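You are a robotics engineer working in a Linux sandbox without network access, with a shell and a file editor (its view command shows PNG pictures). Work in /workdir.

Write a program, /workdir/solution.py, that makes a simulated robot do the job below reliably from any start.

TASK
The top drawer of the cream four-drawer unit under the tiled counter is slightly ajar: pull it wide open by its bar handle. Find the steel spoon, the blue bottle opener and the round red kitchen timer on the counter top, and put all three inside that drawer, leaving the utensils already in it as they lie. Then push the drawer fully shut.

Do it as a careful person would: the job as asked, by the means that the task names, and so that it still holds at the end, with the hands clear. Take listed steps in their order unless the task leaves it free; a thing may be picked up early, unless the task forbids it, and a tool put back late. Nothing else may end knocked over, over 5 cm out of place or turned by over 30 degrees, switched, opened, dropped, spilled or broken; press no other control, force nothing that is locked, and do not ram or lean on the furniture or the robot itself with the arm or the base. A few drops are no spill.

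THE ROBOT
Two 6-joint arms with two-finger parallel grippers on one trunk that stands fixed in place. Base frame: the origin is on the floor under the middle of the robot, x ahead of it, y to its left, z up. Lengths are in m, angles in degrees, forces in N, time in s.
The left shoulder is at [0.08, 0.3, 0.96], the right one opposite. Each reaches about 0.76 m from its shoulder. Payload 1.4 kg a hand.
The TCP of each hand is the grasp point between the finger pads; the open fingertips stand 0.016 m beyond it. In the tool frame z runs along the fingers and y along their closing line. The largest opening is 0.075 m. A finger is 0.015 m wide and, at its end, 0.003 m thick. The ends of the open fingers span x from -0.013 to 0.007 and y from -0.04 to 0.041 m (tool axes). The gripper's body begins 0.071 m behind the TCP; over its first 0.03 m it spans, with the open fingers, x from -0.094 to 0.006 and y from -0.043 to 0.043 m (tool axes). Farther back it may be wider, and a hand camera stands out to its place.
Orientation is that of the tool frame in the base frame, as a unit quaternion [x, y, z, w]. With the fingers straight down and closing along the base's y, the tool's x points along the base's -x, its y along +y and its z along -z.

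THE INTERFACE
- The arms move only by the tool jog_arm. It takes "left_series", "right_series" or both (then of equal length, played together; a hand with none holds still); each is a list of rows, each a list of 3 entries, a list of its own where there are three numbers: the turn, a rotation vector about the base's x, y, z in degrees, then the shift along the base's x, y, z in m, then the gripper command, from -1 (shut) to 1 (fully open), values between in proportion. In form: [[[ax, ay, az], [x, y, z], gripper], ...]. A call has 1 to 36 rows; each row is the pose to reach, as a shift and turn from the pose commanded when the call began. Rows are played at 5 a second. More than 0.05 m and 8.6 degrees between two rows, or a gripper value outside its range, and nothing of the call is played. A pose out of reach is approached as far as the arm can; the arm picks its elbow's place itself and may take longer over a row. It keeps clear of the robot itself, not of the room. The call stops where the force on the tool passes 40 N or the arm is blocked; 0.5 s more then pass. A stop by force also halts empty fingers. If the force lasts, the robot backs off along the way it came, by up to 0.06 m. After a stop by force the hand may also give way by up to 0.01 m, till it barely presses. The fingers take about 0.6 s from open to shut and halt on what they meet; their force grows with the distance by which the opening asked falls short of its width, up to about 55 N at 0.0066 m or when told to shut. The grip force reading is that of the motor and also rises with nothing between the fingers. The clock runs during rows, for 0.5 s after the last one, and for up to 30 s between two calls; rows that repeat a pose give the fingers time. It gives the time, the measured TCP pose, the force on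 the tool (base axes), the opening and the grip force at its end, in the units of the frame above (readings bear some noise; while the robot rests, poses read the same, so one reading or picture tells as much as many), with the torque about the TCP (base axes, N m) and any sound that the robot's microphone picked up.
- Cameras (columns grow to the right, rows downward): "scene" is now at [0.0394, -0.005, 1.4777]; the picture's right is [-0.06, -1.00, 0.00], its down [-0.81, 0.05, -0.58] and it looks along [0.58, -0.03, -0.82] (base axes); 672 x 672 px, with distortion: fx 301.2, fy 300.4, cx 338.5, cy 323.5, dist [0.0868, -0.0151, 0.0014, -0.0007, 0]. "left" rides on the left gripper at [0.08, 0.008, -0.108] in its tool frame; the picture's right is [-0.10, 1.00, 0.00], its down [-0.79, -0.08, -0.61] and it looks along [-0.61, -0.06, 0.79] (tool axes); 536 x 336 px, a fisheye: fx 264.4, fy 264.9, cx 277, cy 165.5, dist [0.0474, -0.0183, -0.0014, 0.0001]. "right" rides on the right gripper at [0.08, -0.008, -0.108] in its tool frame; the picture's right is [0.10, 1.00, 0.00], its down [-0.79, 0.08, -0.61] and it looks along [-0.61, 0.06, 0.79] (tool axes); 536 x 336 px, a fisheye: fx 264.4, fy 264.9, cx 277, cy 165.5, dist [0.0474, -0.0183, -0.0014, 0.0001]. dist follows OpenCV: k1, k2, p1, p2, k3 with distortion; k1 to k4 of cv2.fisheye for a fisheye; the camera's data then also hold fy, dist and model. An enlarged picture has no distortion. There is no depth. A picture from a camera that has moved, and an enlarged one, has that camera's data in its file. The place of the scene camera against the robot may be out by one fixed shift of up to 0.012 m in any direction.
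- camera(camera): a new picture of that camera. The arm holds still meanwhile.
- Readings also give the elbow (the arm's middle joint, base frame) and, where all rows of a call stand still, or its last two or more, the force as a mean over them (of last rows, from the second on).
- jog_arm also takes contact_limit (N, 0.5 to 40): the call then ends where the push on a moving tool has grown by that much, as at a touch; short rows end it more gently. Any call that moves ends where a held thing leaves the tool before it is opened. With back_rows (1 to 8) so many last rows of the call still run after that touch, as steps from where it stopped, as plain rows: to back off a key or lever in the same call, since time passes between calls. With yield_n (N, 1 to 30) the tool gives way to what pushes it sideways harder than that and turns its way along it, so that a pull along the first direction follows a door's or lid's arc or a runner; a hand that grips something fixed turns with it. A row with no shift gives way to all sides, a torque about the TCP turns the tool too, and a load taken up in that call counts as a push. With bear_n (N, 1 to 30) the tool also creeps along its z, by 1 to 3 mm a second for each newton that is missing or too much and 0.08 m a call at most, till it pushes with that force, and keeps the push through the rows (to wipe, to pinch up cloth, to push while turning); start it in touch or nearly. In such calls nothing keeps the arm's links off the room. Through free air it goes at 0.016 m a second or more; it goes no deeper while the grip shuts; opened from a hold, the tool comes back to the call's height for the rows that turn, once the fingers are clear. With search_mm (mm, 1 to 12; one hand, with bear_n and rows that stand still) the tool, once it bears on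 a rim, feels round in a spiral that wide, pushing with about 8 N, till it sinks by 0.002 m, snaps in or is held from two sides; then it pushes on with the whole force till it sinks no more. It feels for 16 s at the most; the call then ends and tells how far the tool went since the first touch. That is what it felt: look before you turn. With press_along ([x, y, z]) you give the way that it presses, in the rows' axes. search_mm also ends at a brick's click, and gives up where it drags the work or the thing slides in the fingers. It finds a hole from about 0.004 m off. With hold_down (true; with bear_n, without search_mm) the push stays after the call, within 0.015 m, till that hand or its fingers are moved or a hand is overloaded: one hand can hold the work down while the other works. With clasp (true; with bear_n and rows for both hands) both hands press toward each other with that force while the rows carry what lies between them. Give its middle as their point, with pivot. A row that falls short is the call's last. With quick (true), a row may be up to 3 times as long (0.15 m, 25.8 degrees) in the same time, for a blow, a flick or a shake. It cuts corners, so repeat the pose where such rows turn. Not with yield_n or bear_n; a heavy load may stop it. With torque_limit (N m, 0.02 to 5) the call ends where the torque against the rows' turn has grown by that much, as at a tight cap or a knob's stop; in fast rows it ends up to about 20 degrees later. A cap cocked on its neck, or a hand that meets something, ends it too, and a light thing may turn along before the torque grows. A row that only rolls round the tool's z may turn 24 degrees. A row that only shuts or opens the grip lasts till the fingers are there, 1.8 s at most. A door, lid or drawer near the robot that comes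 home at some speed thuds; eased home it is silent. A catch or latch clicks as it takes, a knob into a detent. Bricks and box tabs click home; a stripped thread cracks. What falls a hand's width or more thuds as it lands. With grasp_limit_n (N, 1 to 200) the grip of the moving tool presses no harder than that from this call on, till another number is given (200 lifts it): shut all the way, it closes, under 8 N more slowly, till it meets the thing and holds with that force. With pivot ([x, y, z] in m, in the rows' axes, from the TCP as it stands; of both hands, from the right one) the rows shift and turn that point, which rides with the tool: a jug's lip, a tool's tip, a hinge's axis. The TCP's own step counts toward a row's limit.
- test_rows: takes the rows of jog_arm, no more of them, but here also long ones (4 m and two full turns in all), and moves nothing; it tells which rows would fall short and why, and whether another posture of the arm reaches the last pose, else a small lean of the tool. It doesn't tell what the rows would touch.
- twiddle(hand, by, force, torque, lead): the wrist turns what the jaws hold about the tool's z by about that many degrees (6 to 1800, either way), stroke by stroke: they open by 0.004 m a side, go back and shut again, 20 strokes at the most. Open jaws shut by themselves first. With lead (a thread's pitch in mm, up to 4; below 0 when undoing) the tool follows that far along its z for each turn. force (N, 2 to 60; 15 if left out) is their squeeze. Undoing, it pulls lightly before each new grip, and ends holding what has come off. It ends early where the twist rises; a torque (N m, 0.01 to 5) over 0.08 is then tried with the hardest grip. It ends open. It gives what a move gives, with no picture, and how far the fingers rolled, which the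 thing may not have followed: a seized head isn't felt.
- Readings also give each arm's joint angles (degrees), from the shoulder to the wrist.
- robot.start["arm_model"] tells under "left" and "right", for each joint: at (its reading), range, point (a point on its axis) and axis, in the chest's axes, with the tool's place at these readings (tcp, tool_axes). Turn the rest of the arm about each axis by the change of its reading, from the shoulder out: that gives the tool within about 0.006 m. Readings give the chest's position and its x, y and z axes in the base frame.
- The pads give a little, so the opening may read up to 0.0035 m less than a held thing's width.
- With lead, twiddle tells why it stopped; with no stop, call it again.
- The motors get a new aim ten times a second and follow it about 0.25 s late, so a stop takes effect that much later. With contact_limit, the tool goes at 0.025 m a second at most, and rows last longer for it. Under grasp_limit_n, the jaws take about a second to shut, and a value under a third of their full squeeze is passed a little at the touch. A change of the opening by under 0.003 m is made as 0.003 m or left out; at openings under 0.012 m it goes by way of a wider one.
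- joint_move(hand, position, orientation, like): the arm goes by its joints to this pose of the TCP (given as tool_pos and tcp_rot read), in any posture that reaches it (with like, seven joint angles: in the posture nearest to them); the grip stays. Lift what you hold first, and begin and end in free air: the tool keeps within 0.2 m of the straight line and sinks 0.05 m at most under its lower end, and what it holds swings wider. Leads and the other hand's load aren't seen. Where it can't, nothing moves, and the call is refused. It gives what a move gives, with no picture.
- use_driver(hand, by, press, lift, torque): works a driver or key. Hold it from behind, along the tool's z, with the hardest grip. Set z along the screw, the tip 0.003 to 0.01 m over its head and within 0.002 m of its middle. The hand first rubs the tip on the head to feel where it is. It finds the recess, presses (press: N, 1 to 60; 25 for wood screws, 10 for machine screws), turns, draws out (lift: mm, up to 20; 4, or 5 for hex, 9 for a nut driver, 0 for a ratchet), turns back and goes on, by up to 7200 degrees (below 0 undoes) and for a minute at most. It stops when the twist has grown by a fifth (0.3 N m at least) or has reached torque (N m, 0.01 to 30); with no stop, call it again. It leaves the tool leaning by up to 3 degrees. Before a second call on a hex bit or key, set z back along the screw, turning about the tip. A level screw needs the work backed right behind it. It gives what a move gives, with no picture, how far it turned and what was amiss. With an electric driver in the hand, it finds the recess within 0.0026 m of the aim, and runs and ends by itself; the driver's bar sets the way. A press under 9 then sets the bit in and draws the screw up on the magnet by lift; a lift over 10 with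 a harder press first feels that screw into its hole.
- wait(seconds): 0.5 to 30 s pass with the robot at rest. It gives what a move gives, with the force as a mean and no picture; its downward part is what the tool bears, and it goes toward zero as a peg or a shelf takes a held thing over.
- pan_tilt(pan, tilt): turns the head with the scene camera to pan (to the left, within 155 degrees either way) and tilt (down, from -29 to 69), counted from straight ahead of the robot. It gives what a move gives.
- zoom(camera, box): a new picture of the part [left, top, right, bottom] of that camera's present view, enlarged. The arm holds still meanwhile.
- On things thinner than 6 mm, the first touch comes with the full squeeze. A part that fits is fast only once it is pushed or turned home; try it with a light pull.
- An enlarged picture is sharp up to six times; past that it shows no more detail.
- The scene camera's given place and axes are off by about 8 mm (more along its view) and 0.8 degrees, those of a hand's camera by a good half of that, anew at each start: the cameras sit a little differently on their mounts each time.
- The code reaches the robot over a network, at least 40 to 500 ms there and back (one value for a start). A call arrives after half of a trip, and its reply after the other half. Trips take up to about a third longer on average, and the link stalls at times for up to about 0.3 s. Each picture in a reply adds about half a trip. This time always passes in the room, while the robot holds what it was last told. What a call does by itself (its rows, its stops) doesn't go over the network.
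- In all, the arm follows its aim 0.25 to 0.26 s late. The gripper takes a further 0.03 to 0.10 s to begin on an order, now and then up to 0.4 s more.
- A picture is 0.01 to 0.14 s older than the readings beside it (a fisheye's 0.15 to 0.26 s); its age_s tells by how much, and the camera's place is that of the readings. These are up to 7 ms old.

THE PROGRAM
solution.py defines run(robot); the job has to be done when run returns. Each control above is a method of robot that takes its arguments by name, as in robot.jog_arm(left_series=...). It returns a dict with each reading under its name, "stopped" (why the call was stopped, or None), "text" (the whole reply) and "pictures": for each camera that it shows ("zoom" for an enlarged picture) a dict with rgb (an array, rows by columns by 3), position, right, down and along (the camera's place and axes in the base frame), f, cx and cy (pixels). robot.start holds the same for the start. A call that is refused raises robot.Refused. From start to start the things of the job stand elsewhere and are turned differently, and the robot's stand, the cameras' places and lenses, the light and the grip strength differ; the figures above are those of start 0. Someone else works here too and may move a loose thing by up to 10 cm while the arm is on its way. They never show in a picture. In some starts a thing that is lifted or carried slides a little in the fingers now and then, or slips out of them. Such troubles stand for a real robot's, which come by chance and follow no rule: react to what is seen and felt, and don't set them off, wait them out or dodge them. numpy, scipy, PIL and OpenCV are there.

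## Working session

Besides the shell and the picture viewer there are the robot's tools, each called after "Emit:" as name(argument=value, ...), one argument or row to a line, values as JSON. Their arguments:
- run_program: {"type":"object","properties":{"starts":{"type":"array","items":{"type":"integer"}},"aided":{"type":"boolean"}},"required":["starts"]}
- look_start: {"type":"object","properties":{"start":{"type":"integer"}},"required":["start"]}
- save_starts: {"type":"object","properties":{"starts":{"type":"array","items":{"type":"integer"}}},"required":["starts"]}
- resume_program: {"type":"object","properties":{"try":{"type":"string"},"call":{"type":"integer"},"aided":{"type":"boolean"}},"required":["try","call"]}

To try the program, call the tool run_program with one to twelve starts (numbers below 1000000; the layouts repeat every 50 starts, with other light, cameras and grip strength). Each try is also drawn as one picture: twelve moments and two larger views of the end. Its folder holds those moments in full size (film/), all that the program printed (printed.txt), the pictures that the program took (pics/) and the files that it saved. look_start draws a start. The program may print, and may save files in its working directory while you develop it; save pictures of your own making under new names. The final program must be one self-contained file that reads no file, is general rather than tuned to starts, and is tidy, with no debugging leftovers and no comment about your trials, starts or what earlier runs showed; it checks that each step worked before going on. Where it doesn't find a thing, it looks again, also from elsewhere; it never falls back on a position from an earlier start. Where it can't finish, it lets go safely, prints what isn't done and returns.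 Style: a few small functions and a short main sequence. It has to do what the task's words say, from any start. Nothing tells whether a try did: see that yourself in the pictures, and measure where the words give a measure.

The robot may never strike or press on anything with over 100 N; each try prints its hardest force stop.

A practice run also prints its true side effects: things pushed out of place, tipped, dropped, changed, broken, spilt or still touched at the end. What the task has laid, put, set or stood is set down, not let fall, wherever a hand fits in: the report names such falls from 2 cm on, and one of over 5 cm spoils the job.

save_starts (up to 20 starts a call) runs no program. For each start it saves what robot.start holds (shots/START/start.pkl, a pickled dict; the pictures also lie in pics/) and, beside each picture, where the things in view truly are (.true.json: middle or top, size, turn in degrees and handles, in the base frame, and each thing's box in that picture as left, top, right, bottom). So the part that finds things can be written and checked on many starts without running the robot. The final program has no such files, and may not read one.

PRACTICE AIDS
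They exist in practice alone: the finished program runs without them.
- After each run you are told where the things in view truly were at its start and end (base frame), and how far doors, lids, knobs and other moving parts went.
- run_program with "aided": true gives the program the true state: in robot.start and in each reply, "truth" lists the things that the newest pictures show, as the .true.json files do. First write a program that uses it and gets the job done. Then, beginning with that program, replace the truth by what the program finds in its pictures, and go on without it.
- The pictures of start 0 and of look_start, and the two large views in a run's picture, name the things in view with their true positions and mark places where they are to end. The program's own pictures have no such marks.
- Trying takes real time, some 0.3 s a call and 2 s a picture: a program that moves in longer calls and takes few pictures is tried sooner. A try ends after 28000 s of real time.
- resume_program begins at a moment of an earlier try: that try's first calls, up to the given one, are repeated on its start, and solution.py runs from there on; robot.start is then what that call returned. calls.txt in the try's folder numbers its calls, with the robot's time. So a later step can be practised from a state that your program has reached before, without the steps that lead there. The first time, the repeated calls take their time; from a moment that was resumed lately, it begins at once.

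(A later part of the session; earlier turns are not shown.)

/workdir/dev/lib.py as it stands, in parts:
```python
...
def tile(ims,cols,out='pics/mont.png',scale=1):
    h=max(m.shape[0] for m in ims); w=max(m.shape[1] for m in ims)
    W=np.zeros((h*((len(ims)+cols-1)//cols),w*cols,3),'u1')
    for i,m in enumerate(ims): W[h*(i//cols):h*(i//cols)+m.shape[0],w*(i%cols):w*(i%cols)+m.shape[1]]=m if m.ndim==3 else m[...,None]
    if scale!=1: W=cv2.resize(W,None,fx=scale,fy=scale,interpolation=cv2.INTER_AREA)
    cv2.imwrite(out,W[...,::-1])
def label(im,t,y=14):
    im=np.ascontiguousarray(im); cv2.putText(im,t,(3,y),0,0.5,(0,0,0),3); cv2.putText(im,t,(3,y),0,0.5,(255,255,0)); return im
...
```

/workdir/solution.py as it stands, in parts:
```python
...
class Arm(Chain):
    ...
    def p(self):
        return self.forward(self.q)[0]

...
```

```bash
cd /workdir; cat > dev/fin.py <<'EOF'
exec(open('dev/lib.py').read())
ims=[]
for d in sorted(glob.glob('runs/053_*')):
    P=sorted(glob.glob(d+'/pics/*.png'))
    lastright=max(i for i,p in enumerate(P) if p.endswith('right.png'))
    z=[p for p in P[lastright:] if p.endswith('zoom.png')][0]
    im=cv2.resize(cv2.imread(z)[...,::-1],(520,520),interpolation=cv2.INTER_AREA)
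    ims.append(label(im,d[9:]+' '+z[-12:-4]))
tile(ims[:6],3,'pics/fin_a.png'); tile(ims[6:],3,'pics/fin_b.png')
EOF
python dev/fin.py; md5sum solution.py runs/053_start38/solution.py
```

```text
f917f9051aedafa34ac1e2e9732430db  solution.py
f917f9051aedafa34ac1e2e9732430db  runs/053_start38/solution.py
```

View /workdir/pics/fin_a.png

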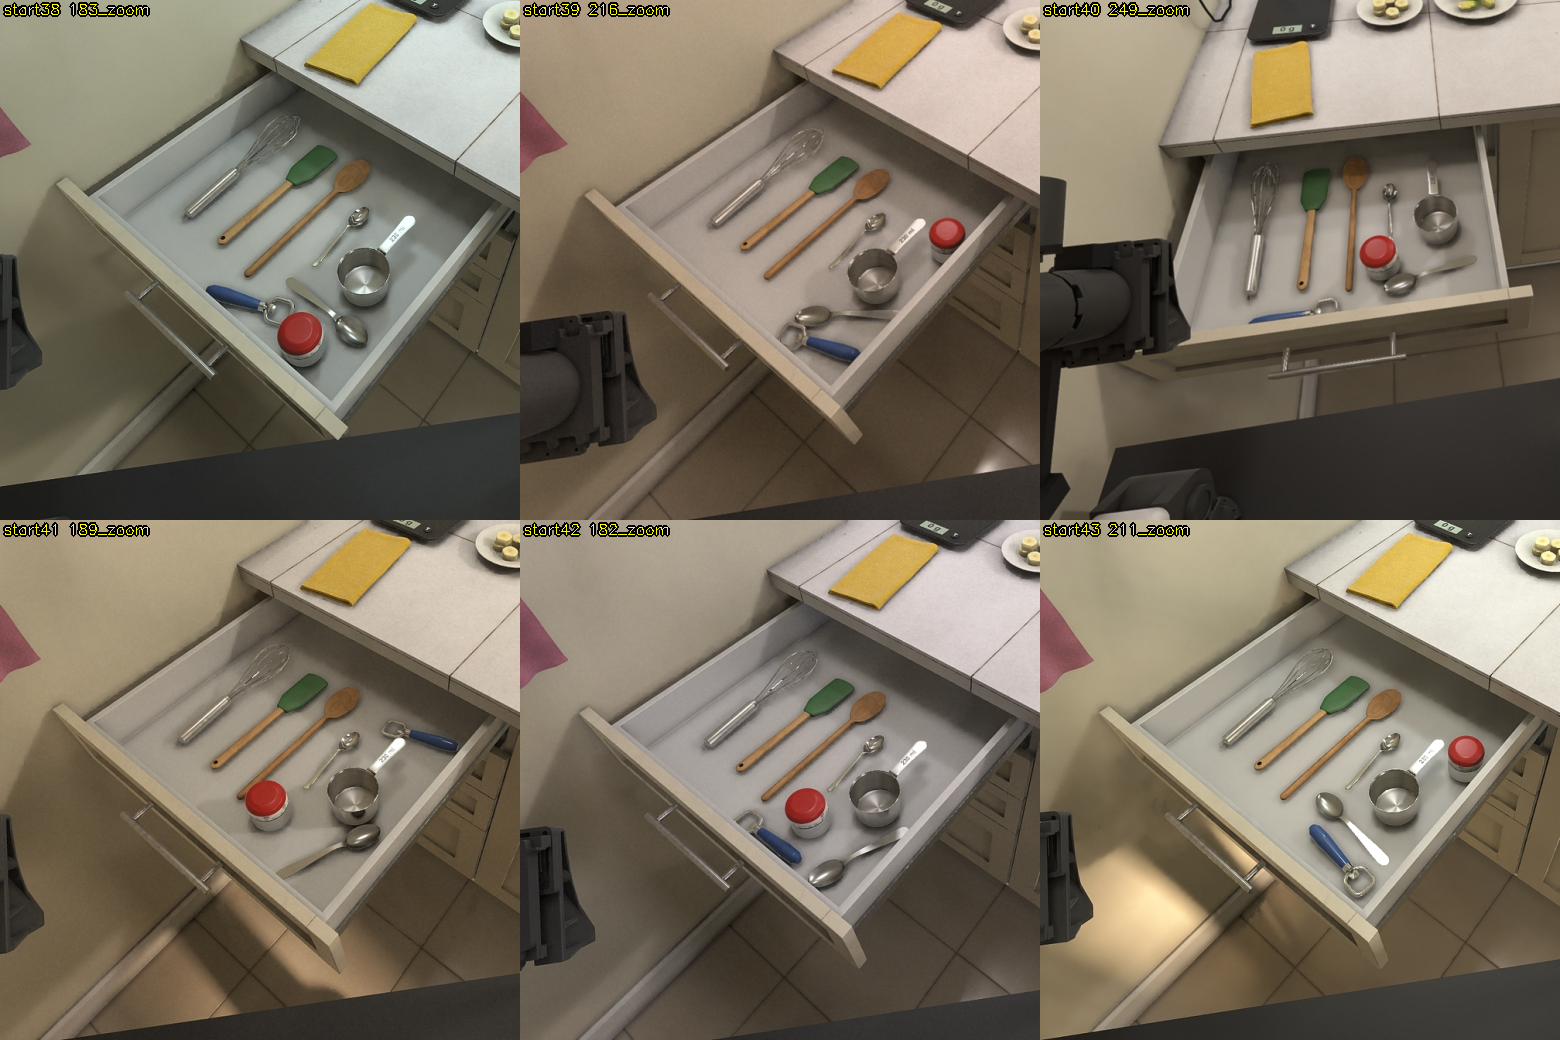

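View /workdir/pics/fin_b.png

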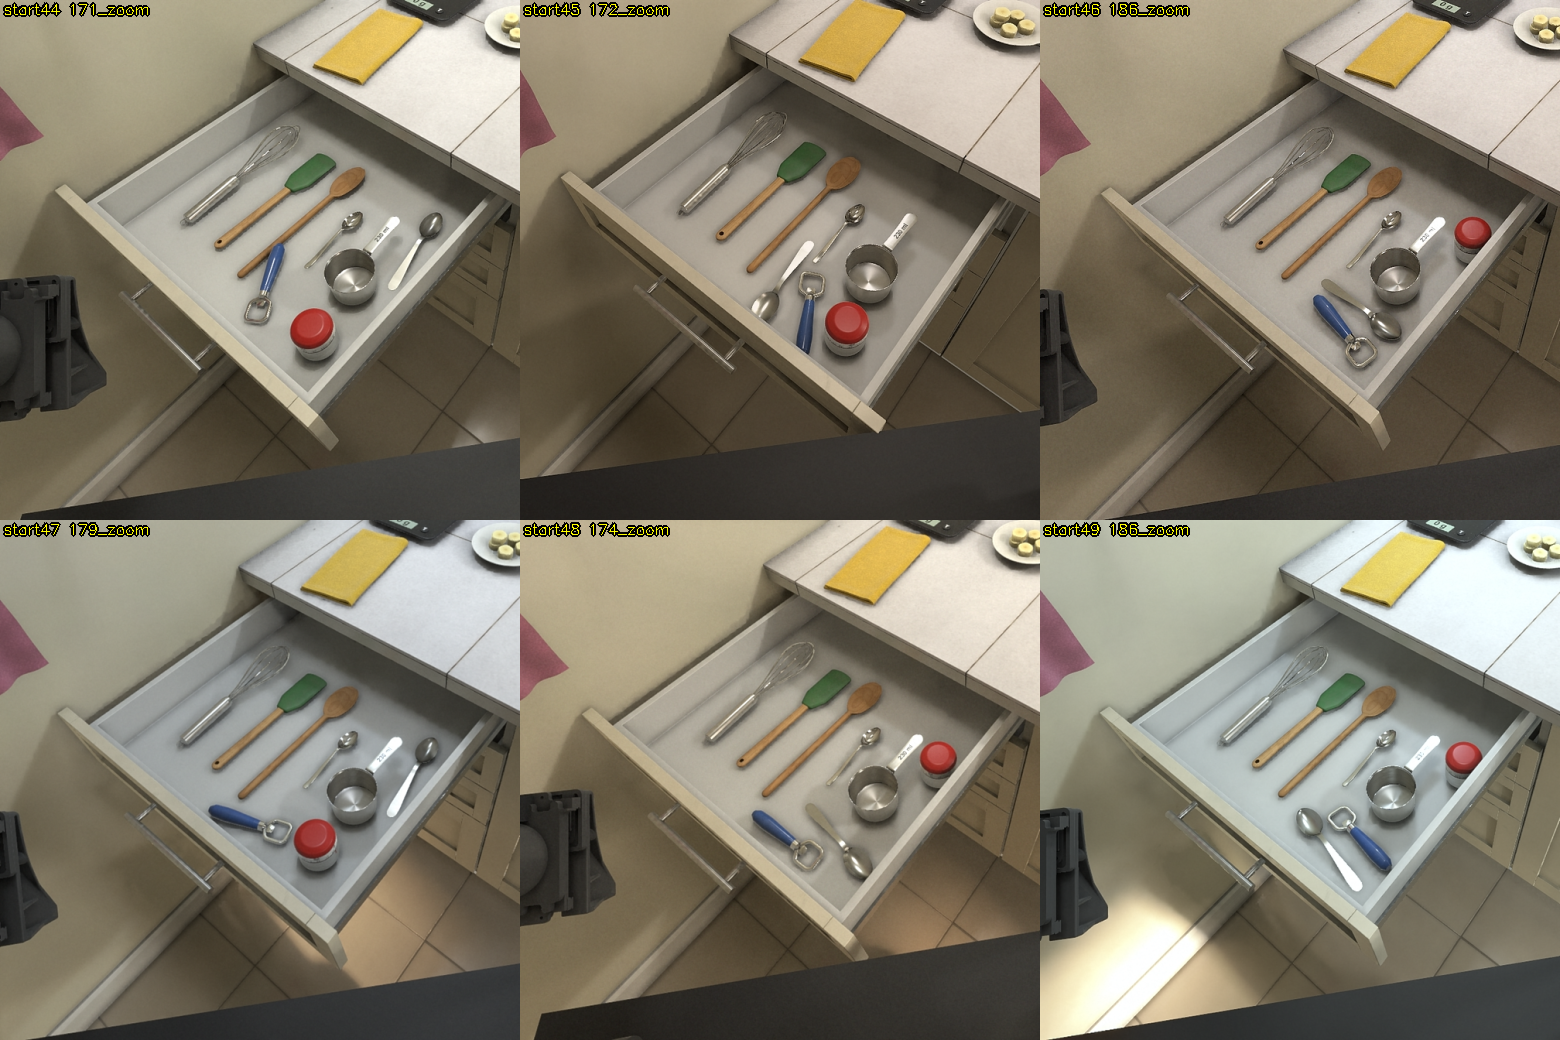

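```bash
cd /workdir; cat > dev/fin2.py <<'EOF'
exec(open('dev/lib.py').read())
def zooms(d):
    P=sorted(glob.glob(d+'/pics/*.png')); R=[i for i,p in enumerate(P) if p.endswith('right.png')]
    return P,R
ims=[]
for d in sorted(glob.glob('runs/052_*')):
    P,R=zooms(d); z=[p for p in P[R[-1]:] if p.endswith('zoom.png')][0]
    ims.append(label(cv2.resize(cv2.imread(z)[...,::-1],(400,400),interpolation=cv2.INTER_AREA),d[9:]))
P,R=zooms('runs/053_start44'); Z=[p for p in P if p.endswith('zoom.png')]
for z in (Z[2],[p for p in P[R[-1]:] if p.endswith('zoom.png')][0]):
    im=cv2.resize(cv2.imread(z)[...,::-1],(1040,1040))[280:680,400:800]; ims.append(label(im.copy(),'44 '+z[-12:-4]))
tile(ims,4,'pics/fin_c.png')
EOF
python dev/fin2.py; for s in 40 43 46 49; do echo == $s; awk '{printf "%s:%s ",$1,substr($4,1,1) (NF>4?"["$5" "$6" "$7" "$8"]":"")}' runs/053_start$s/calls.txt | sed 's/ [0-9]*:j//g' | cut -c1-700; echo; done; ls runs/053_start40/film runs/053_start43/film | tr '\n' ' '
```

```text
== 40
1:j 5:p 6:c 7:z 11:c 23:z 24:z 25:z 28:c 31:c 34:c 37:c 40:c 42:z 43:z 44:z 49:c 54:c 81:z 82:z 83:z 87:c 91:c 106:z 107:z 111:c 114:c 138:z 139:z 140:z 144:c 148:c 160:c 176:z 177:z 181:c 184:c 196:c 210:z 214:c 221:c 231:z 238:z 

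== 43
1:j 5:p 6:c 7:z 12:c 22:z 23:z 24:z 27:c 30:c 33:c 36:c 39:c 42:c 44:z 45:z 46:z 50:c 56:c 71:z 72:z 77:c 83:c 110:z 111:z 112:z 116:c 121:c 148:z 149:z 150:z 154:c 158:c 168:c 180:z 184:c 193:z 202:z 

== 46
1:j 5:p 6:c 7:z 13:c 22:c 32:z 33:z 34:z 37:c 40:c 43:c 46:c 49:c 52:c 54:z 55:z 56:z 60:c 66:c 88:z 89:z 90:z 94:c 98:c 120:z 121:z 122:z 127:c 131:c 144:c 156:z 160:c 170:z 178:z 

== 49
1:j 5:p 6:c 7:z 11:c 21:z 22:z 23:z 26:c 29:c 32:c 35:c 38:c 41:c 43:z 44:z 45:z 49:c 53:c 77:z 78:z 79:z 85:c 90:c 114:z 115:z 116:z 120:c 125:z 126:z 131:c 135:c 145:c 157:z 161:c 172:z 183:z 

runs/053_start40/film: 00_0s.png 01_21s.png 02_44s.png 03_73s.png 04_110s.png 05_139s.png 06_164s.png 07_212s.png 08_273s.png 09_337s.png 10_420s.png 11_509s.png  runs/053_start43/film: 00_0s.png 01_17s.png 02_37s.png 03_69s.png 04_94s.png 05_113s.png 06_138s.png 07_168s.png 08_198s.png 09_250s.png 10_303s.png 11_353s.png 
```

View /workdir/pics/fin_c.png

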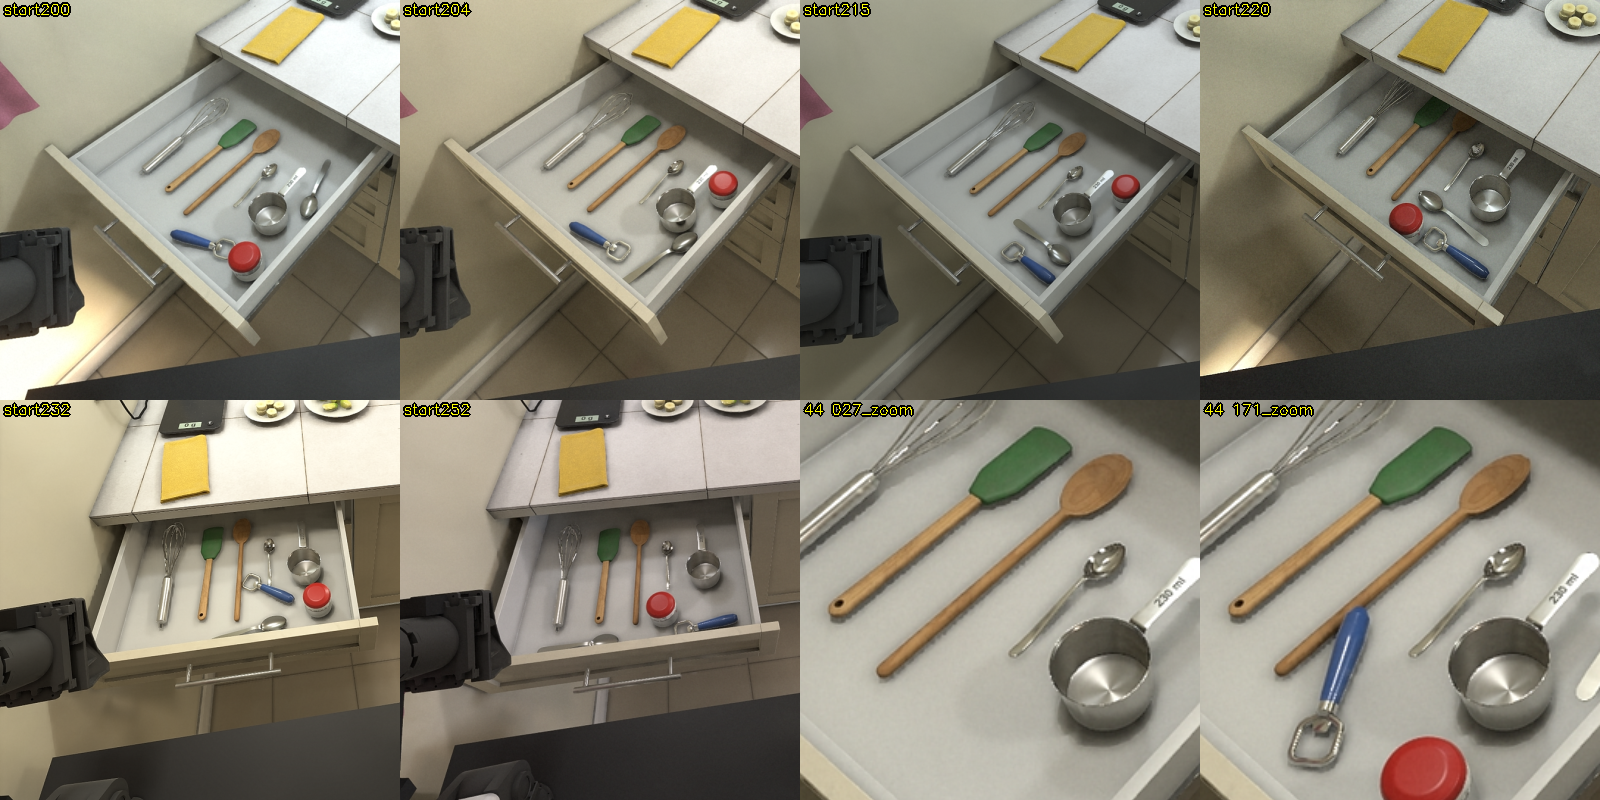

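```bash
cd /workdir; cat > dev/fin3.py <<'EOF'
exec(open('dev/lib.py').read())
ims=[]
for d,idx in (('runs/053_start40',(8,9,10,11)),('runs/053_start43',(5,6,7,8))):
    Z=sorted(glob.glob(d+'/pics/*zoom.png'))
    for i in idx: ims.append(label(cv2.resize(cv2.imread(Z[i])[...,::-1],(400,400),interpolation=cv2.INTER_AREA),d[9:]+' '+Z[i][-12:-4]))
tile(ims,4,'pics/fin_d.png')
EOF
python dev/fin3.py
```

```text
(no output)
```

View /workdir/pics/fin_d.png

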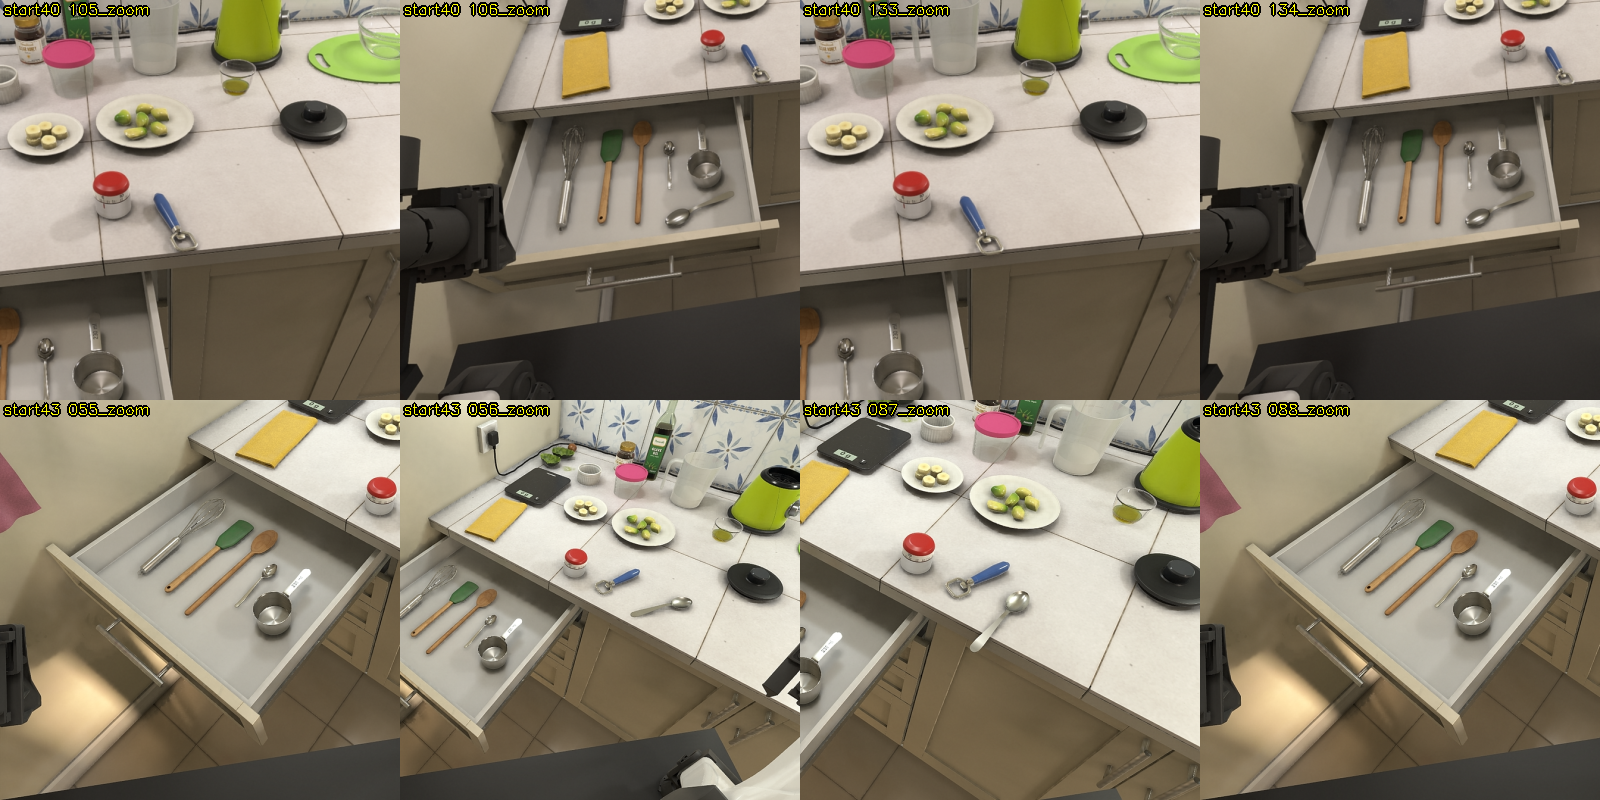

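```bash
cd /workdir && md5sum solution.py && wc -l solution.py && python3 -m py_compile solution.py && echo compiled && grep -nE "open\(|truth|pickle|imwrite|\.save\(" solution.py; ls
```

```text
f917f9051aedafa34ac1e2e9732430db  solution.py
1340 solution.py
compiled
__pycache__
build.sh
dev
dev_bak_040
dev_bak_048
mont.py
pics
runs
shots
solution.py
start0
tab.py
tab2.py
tab3.py
```

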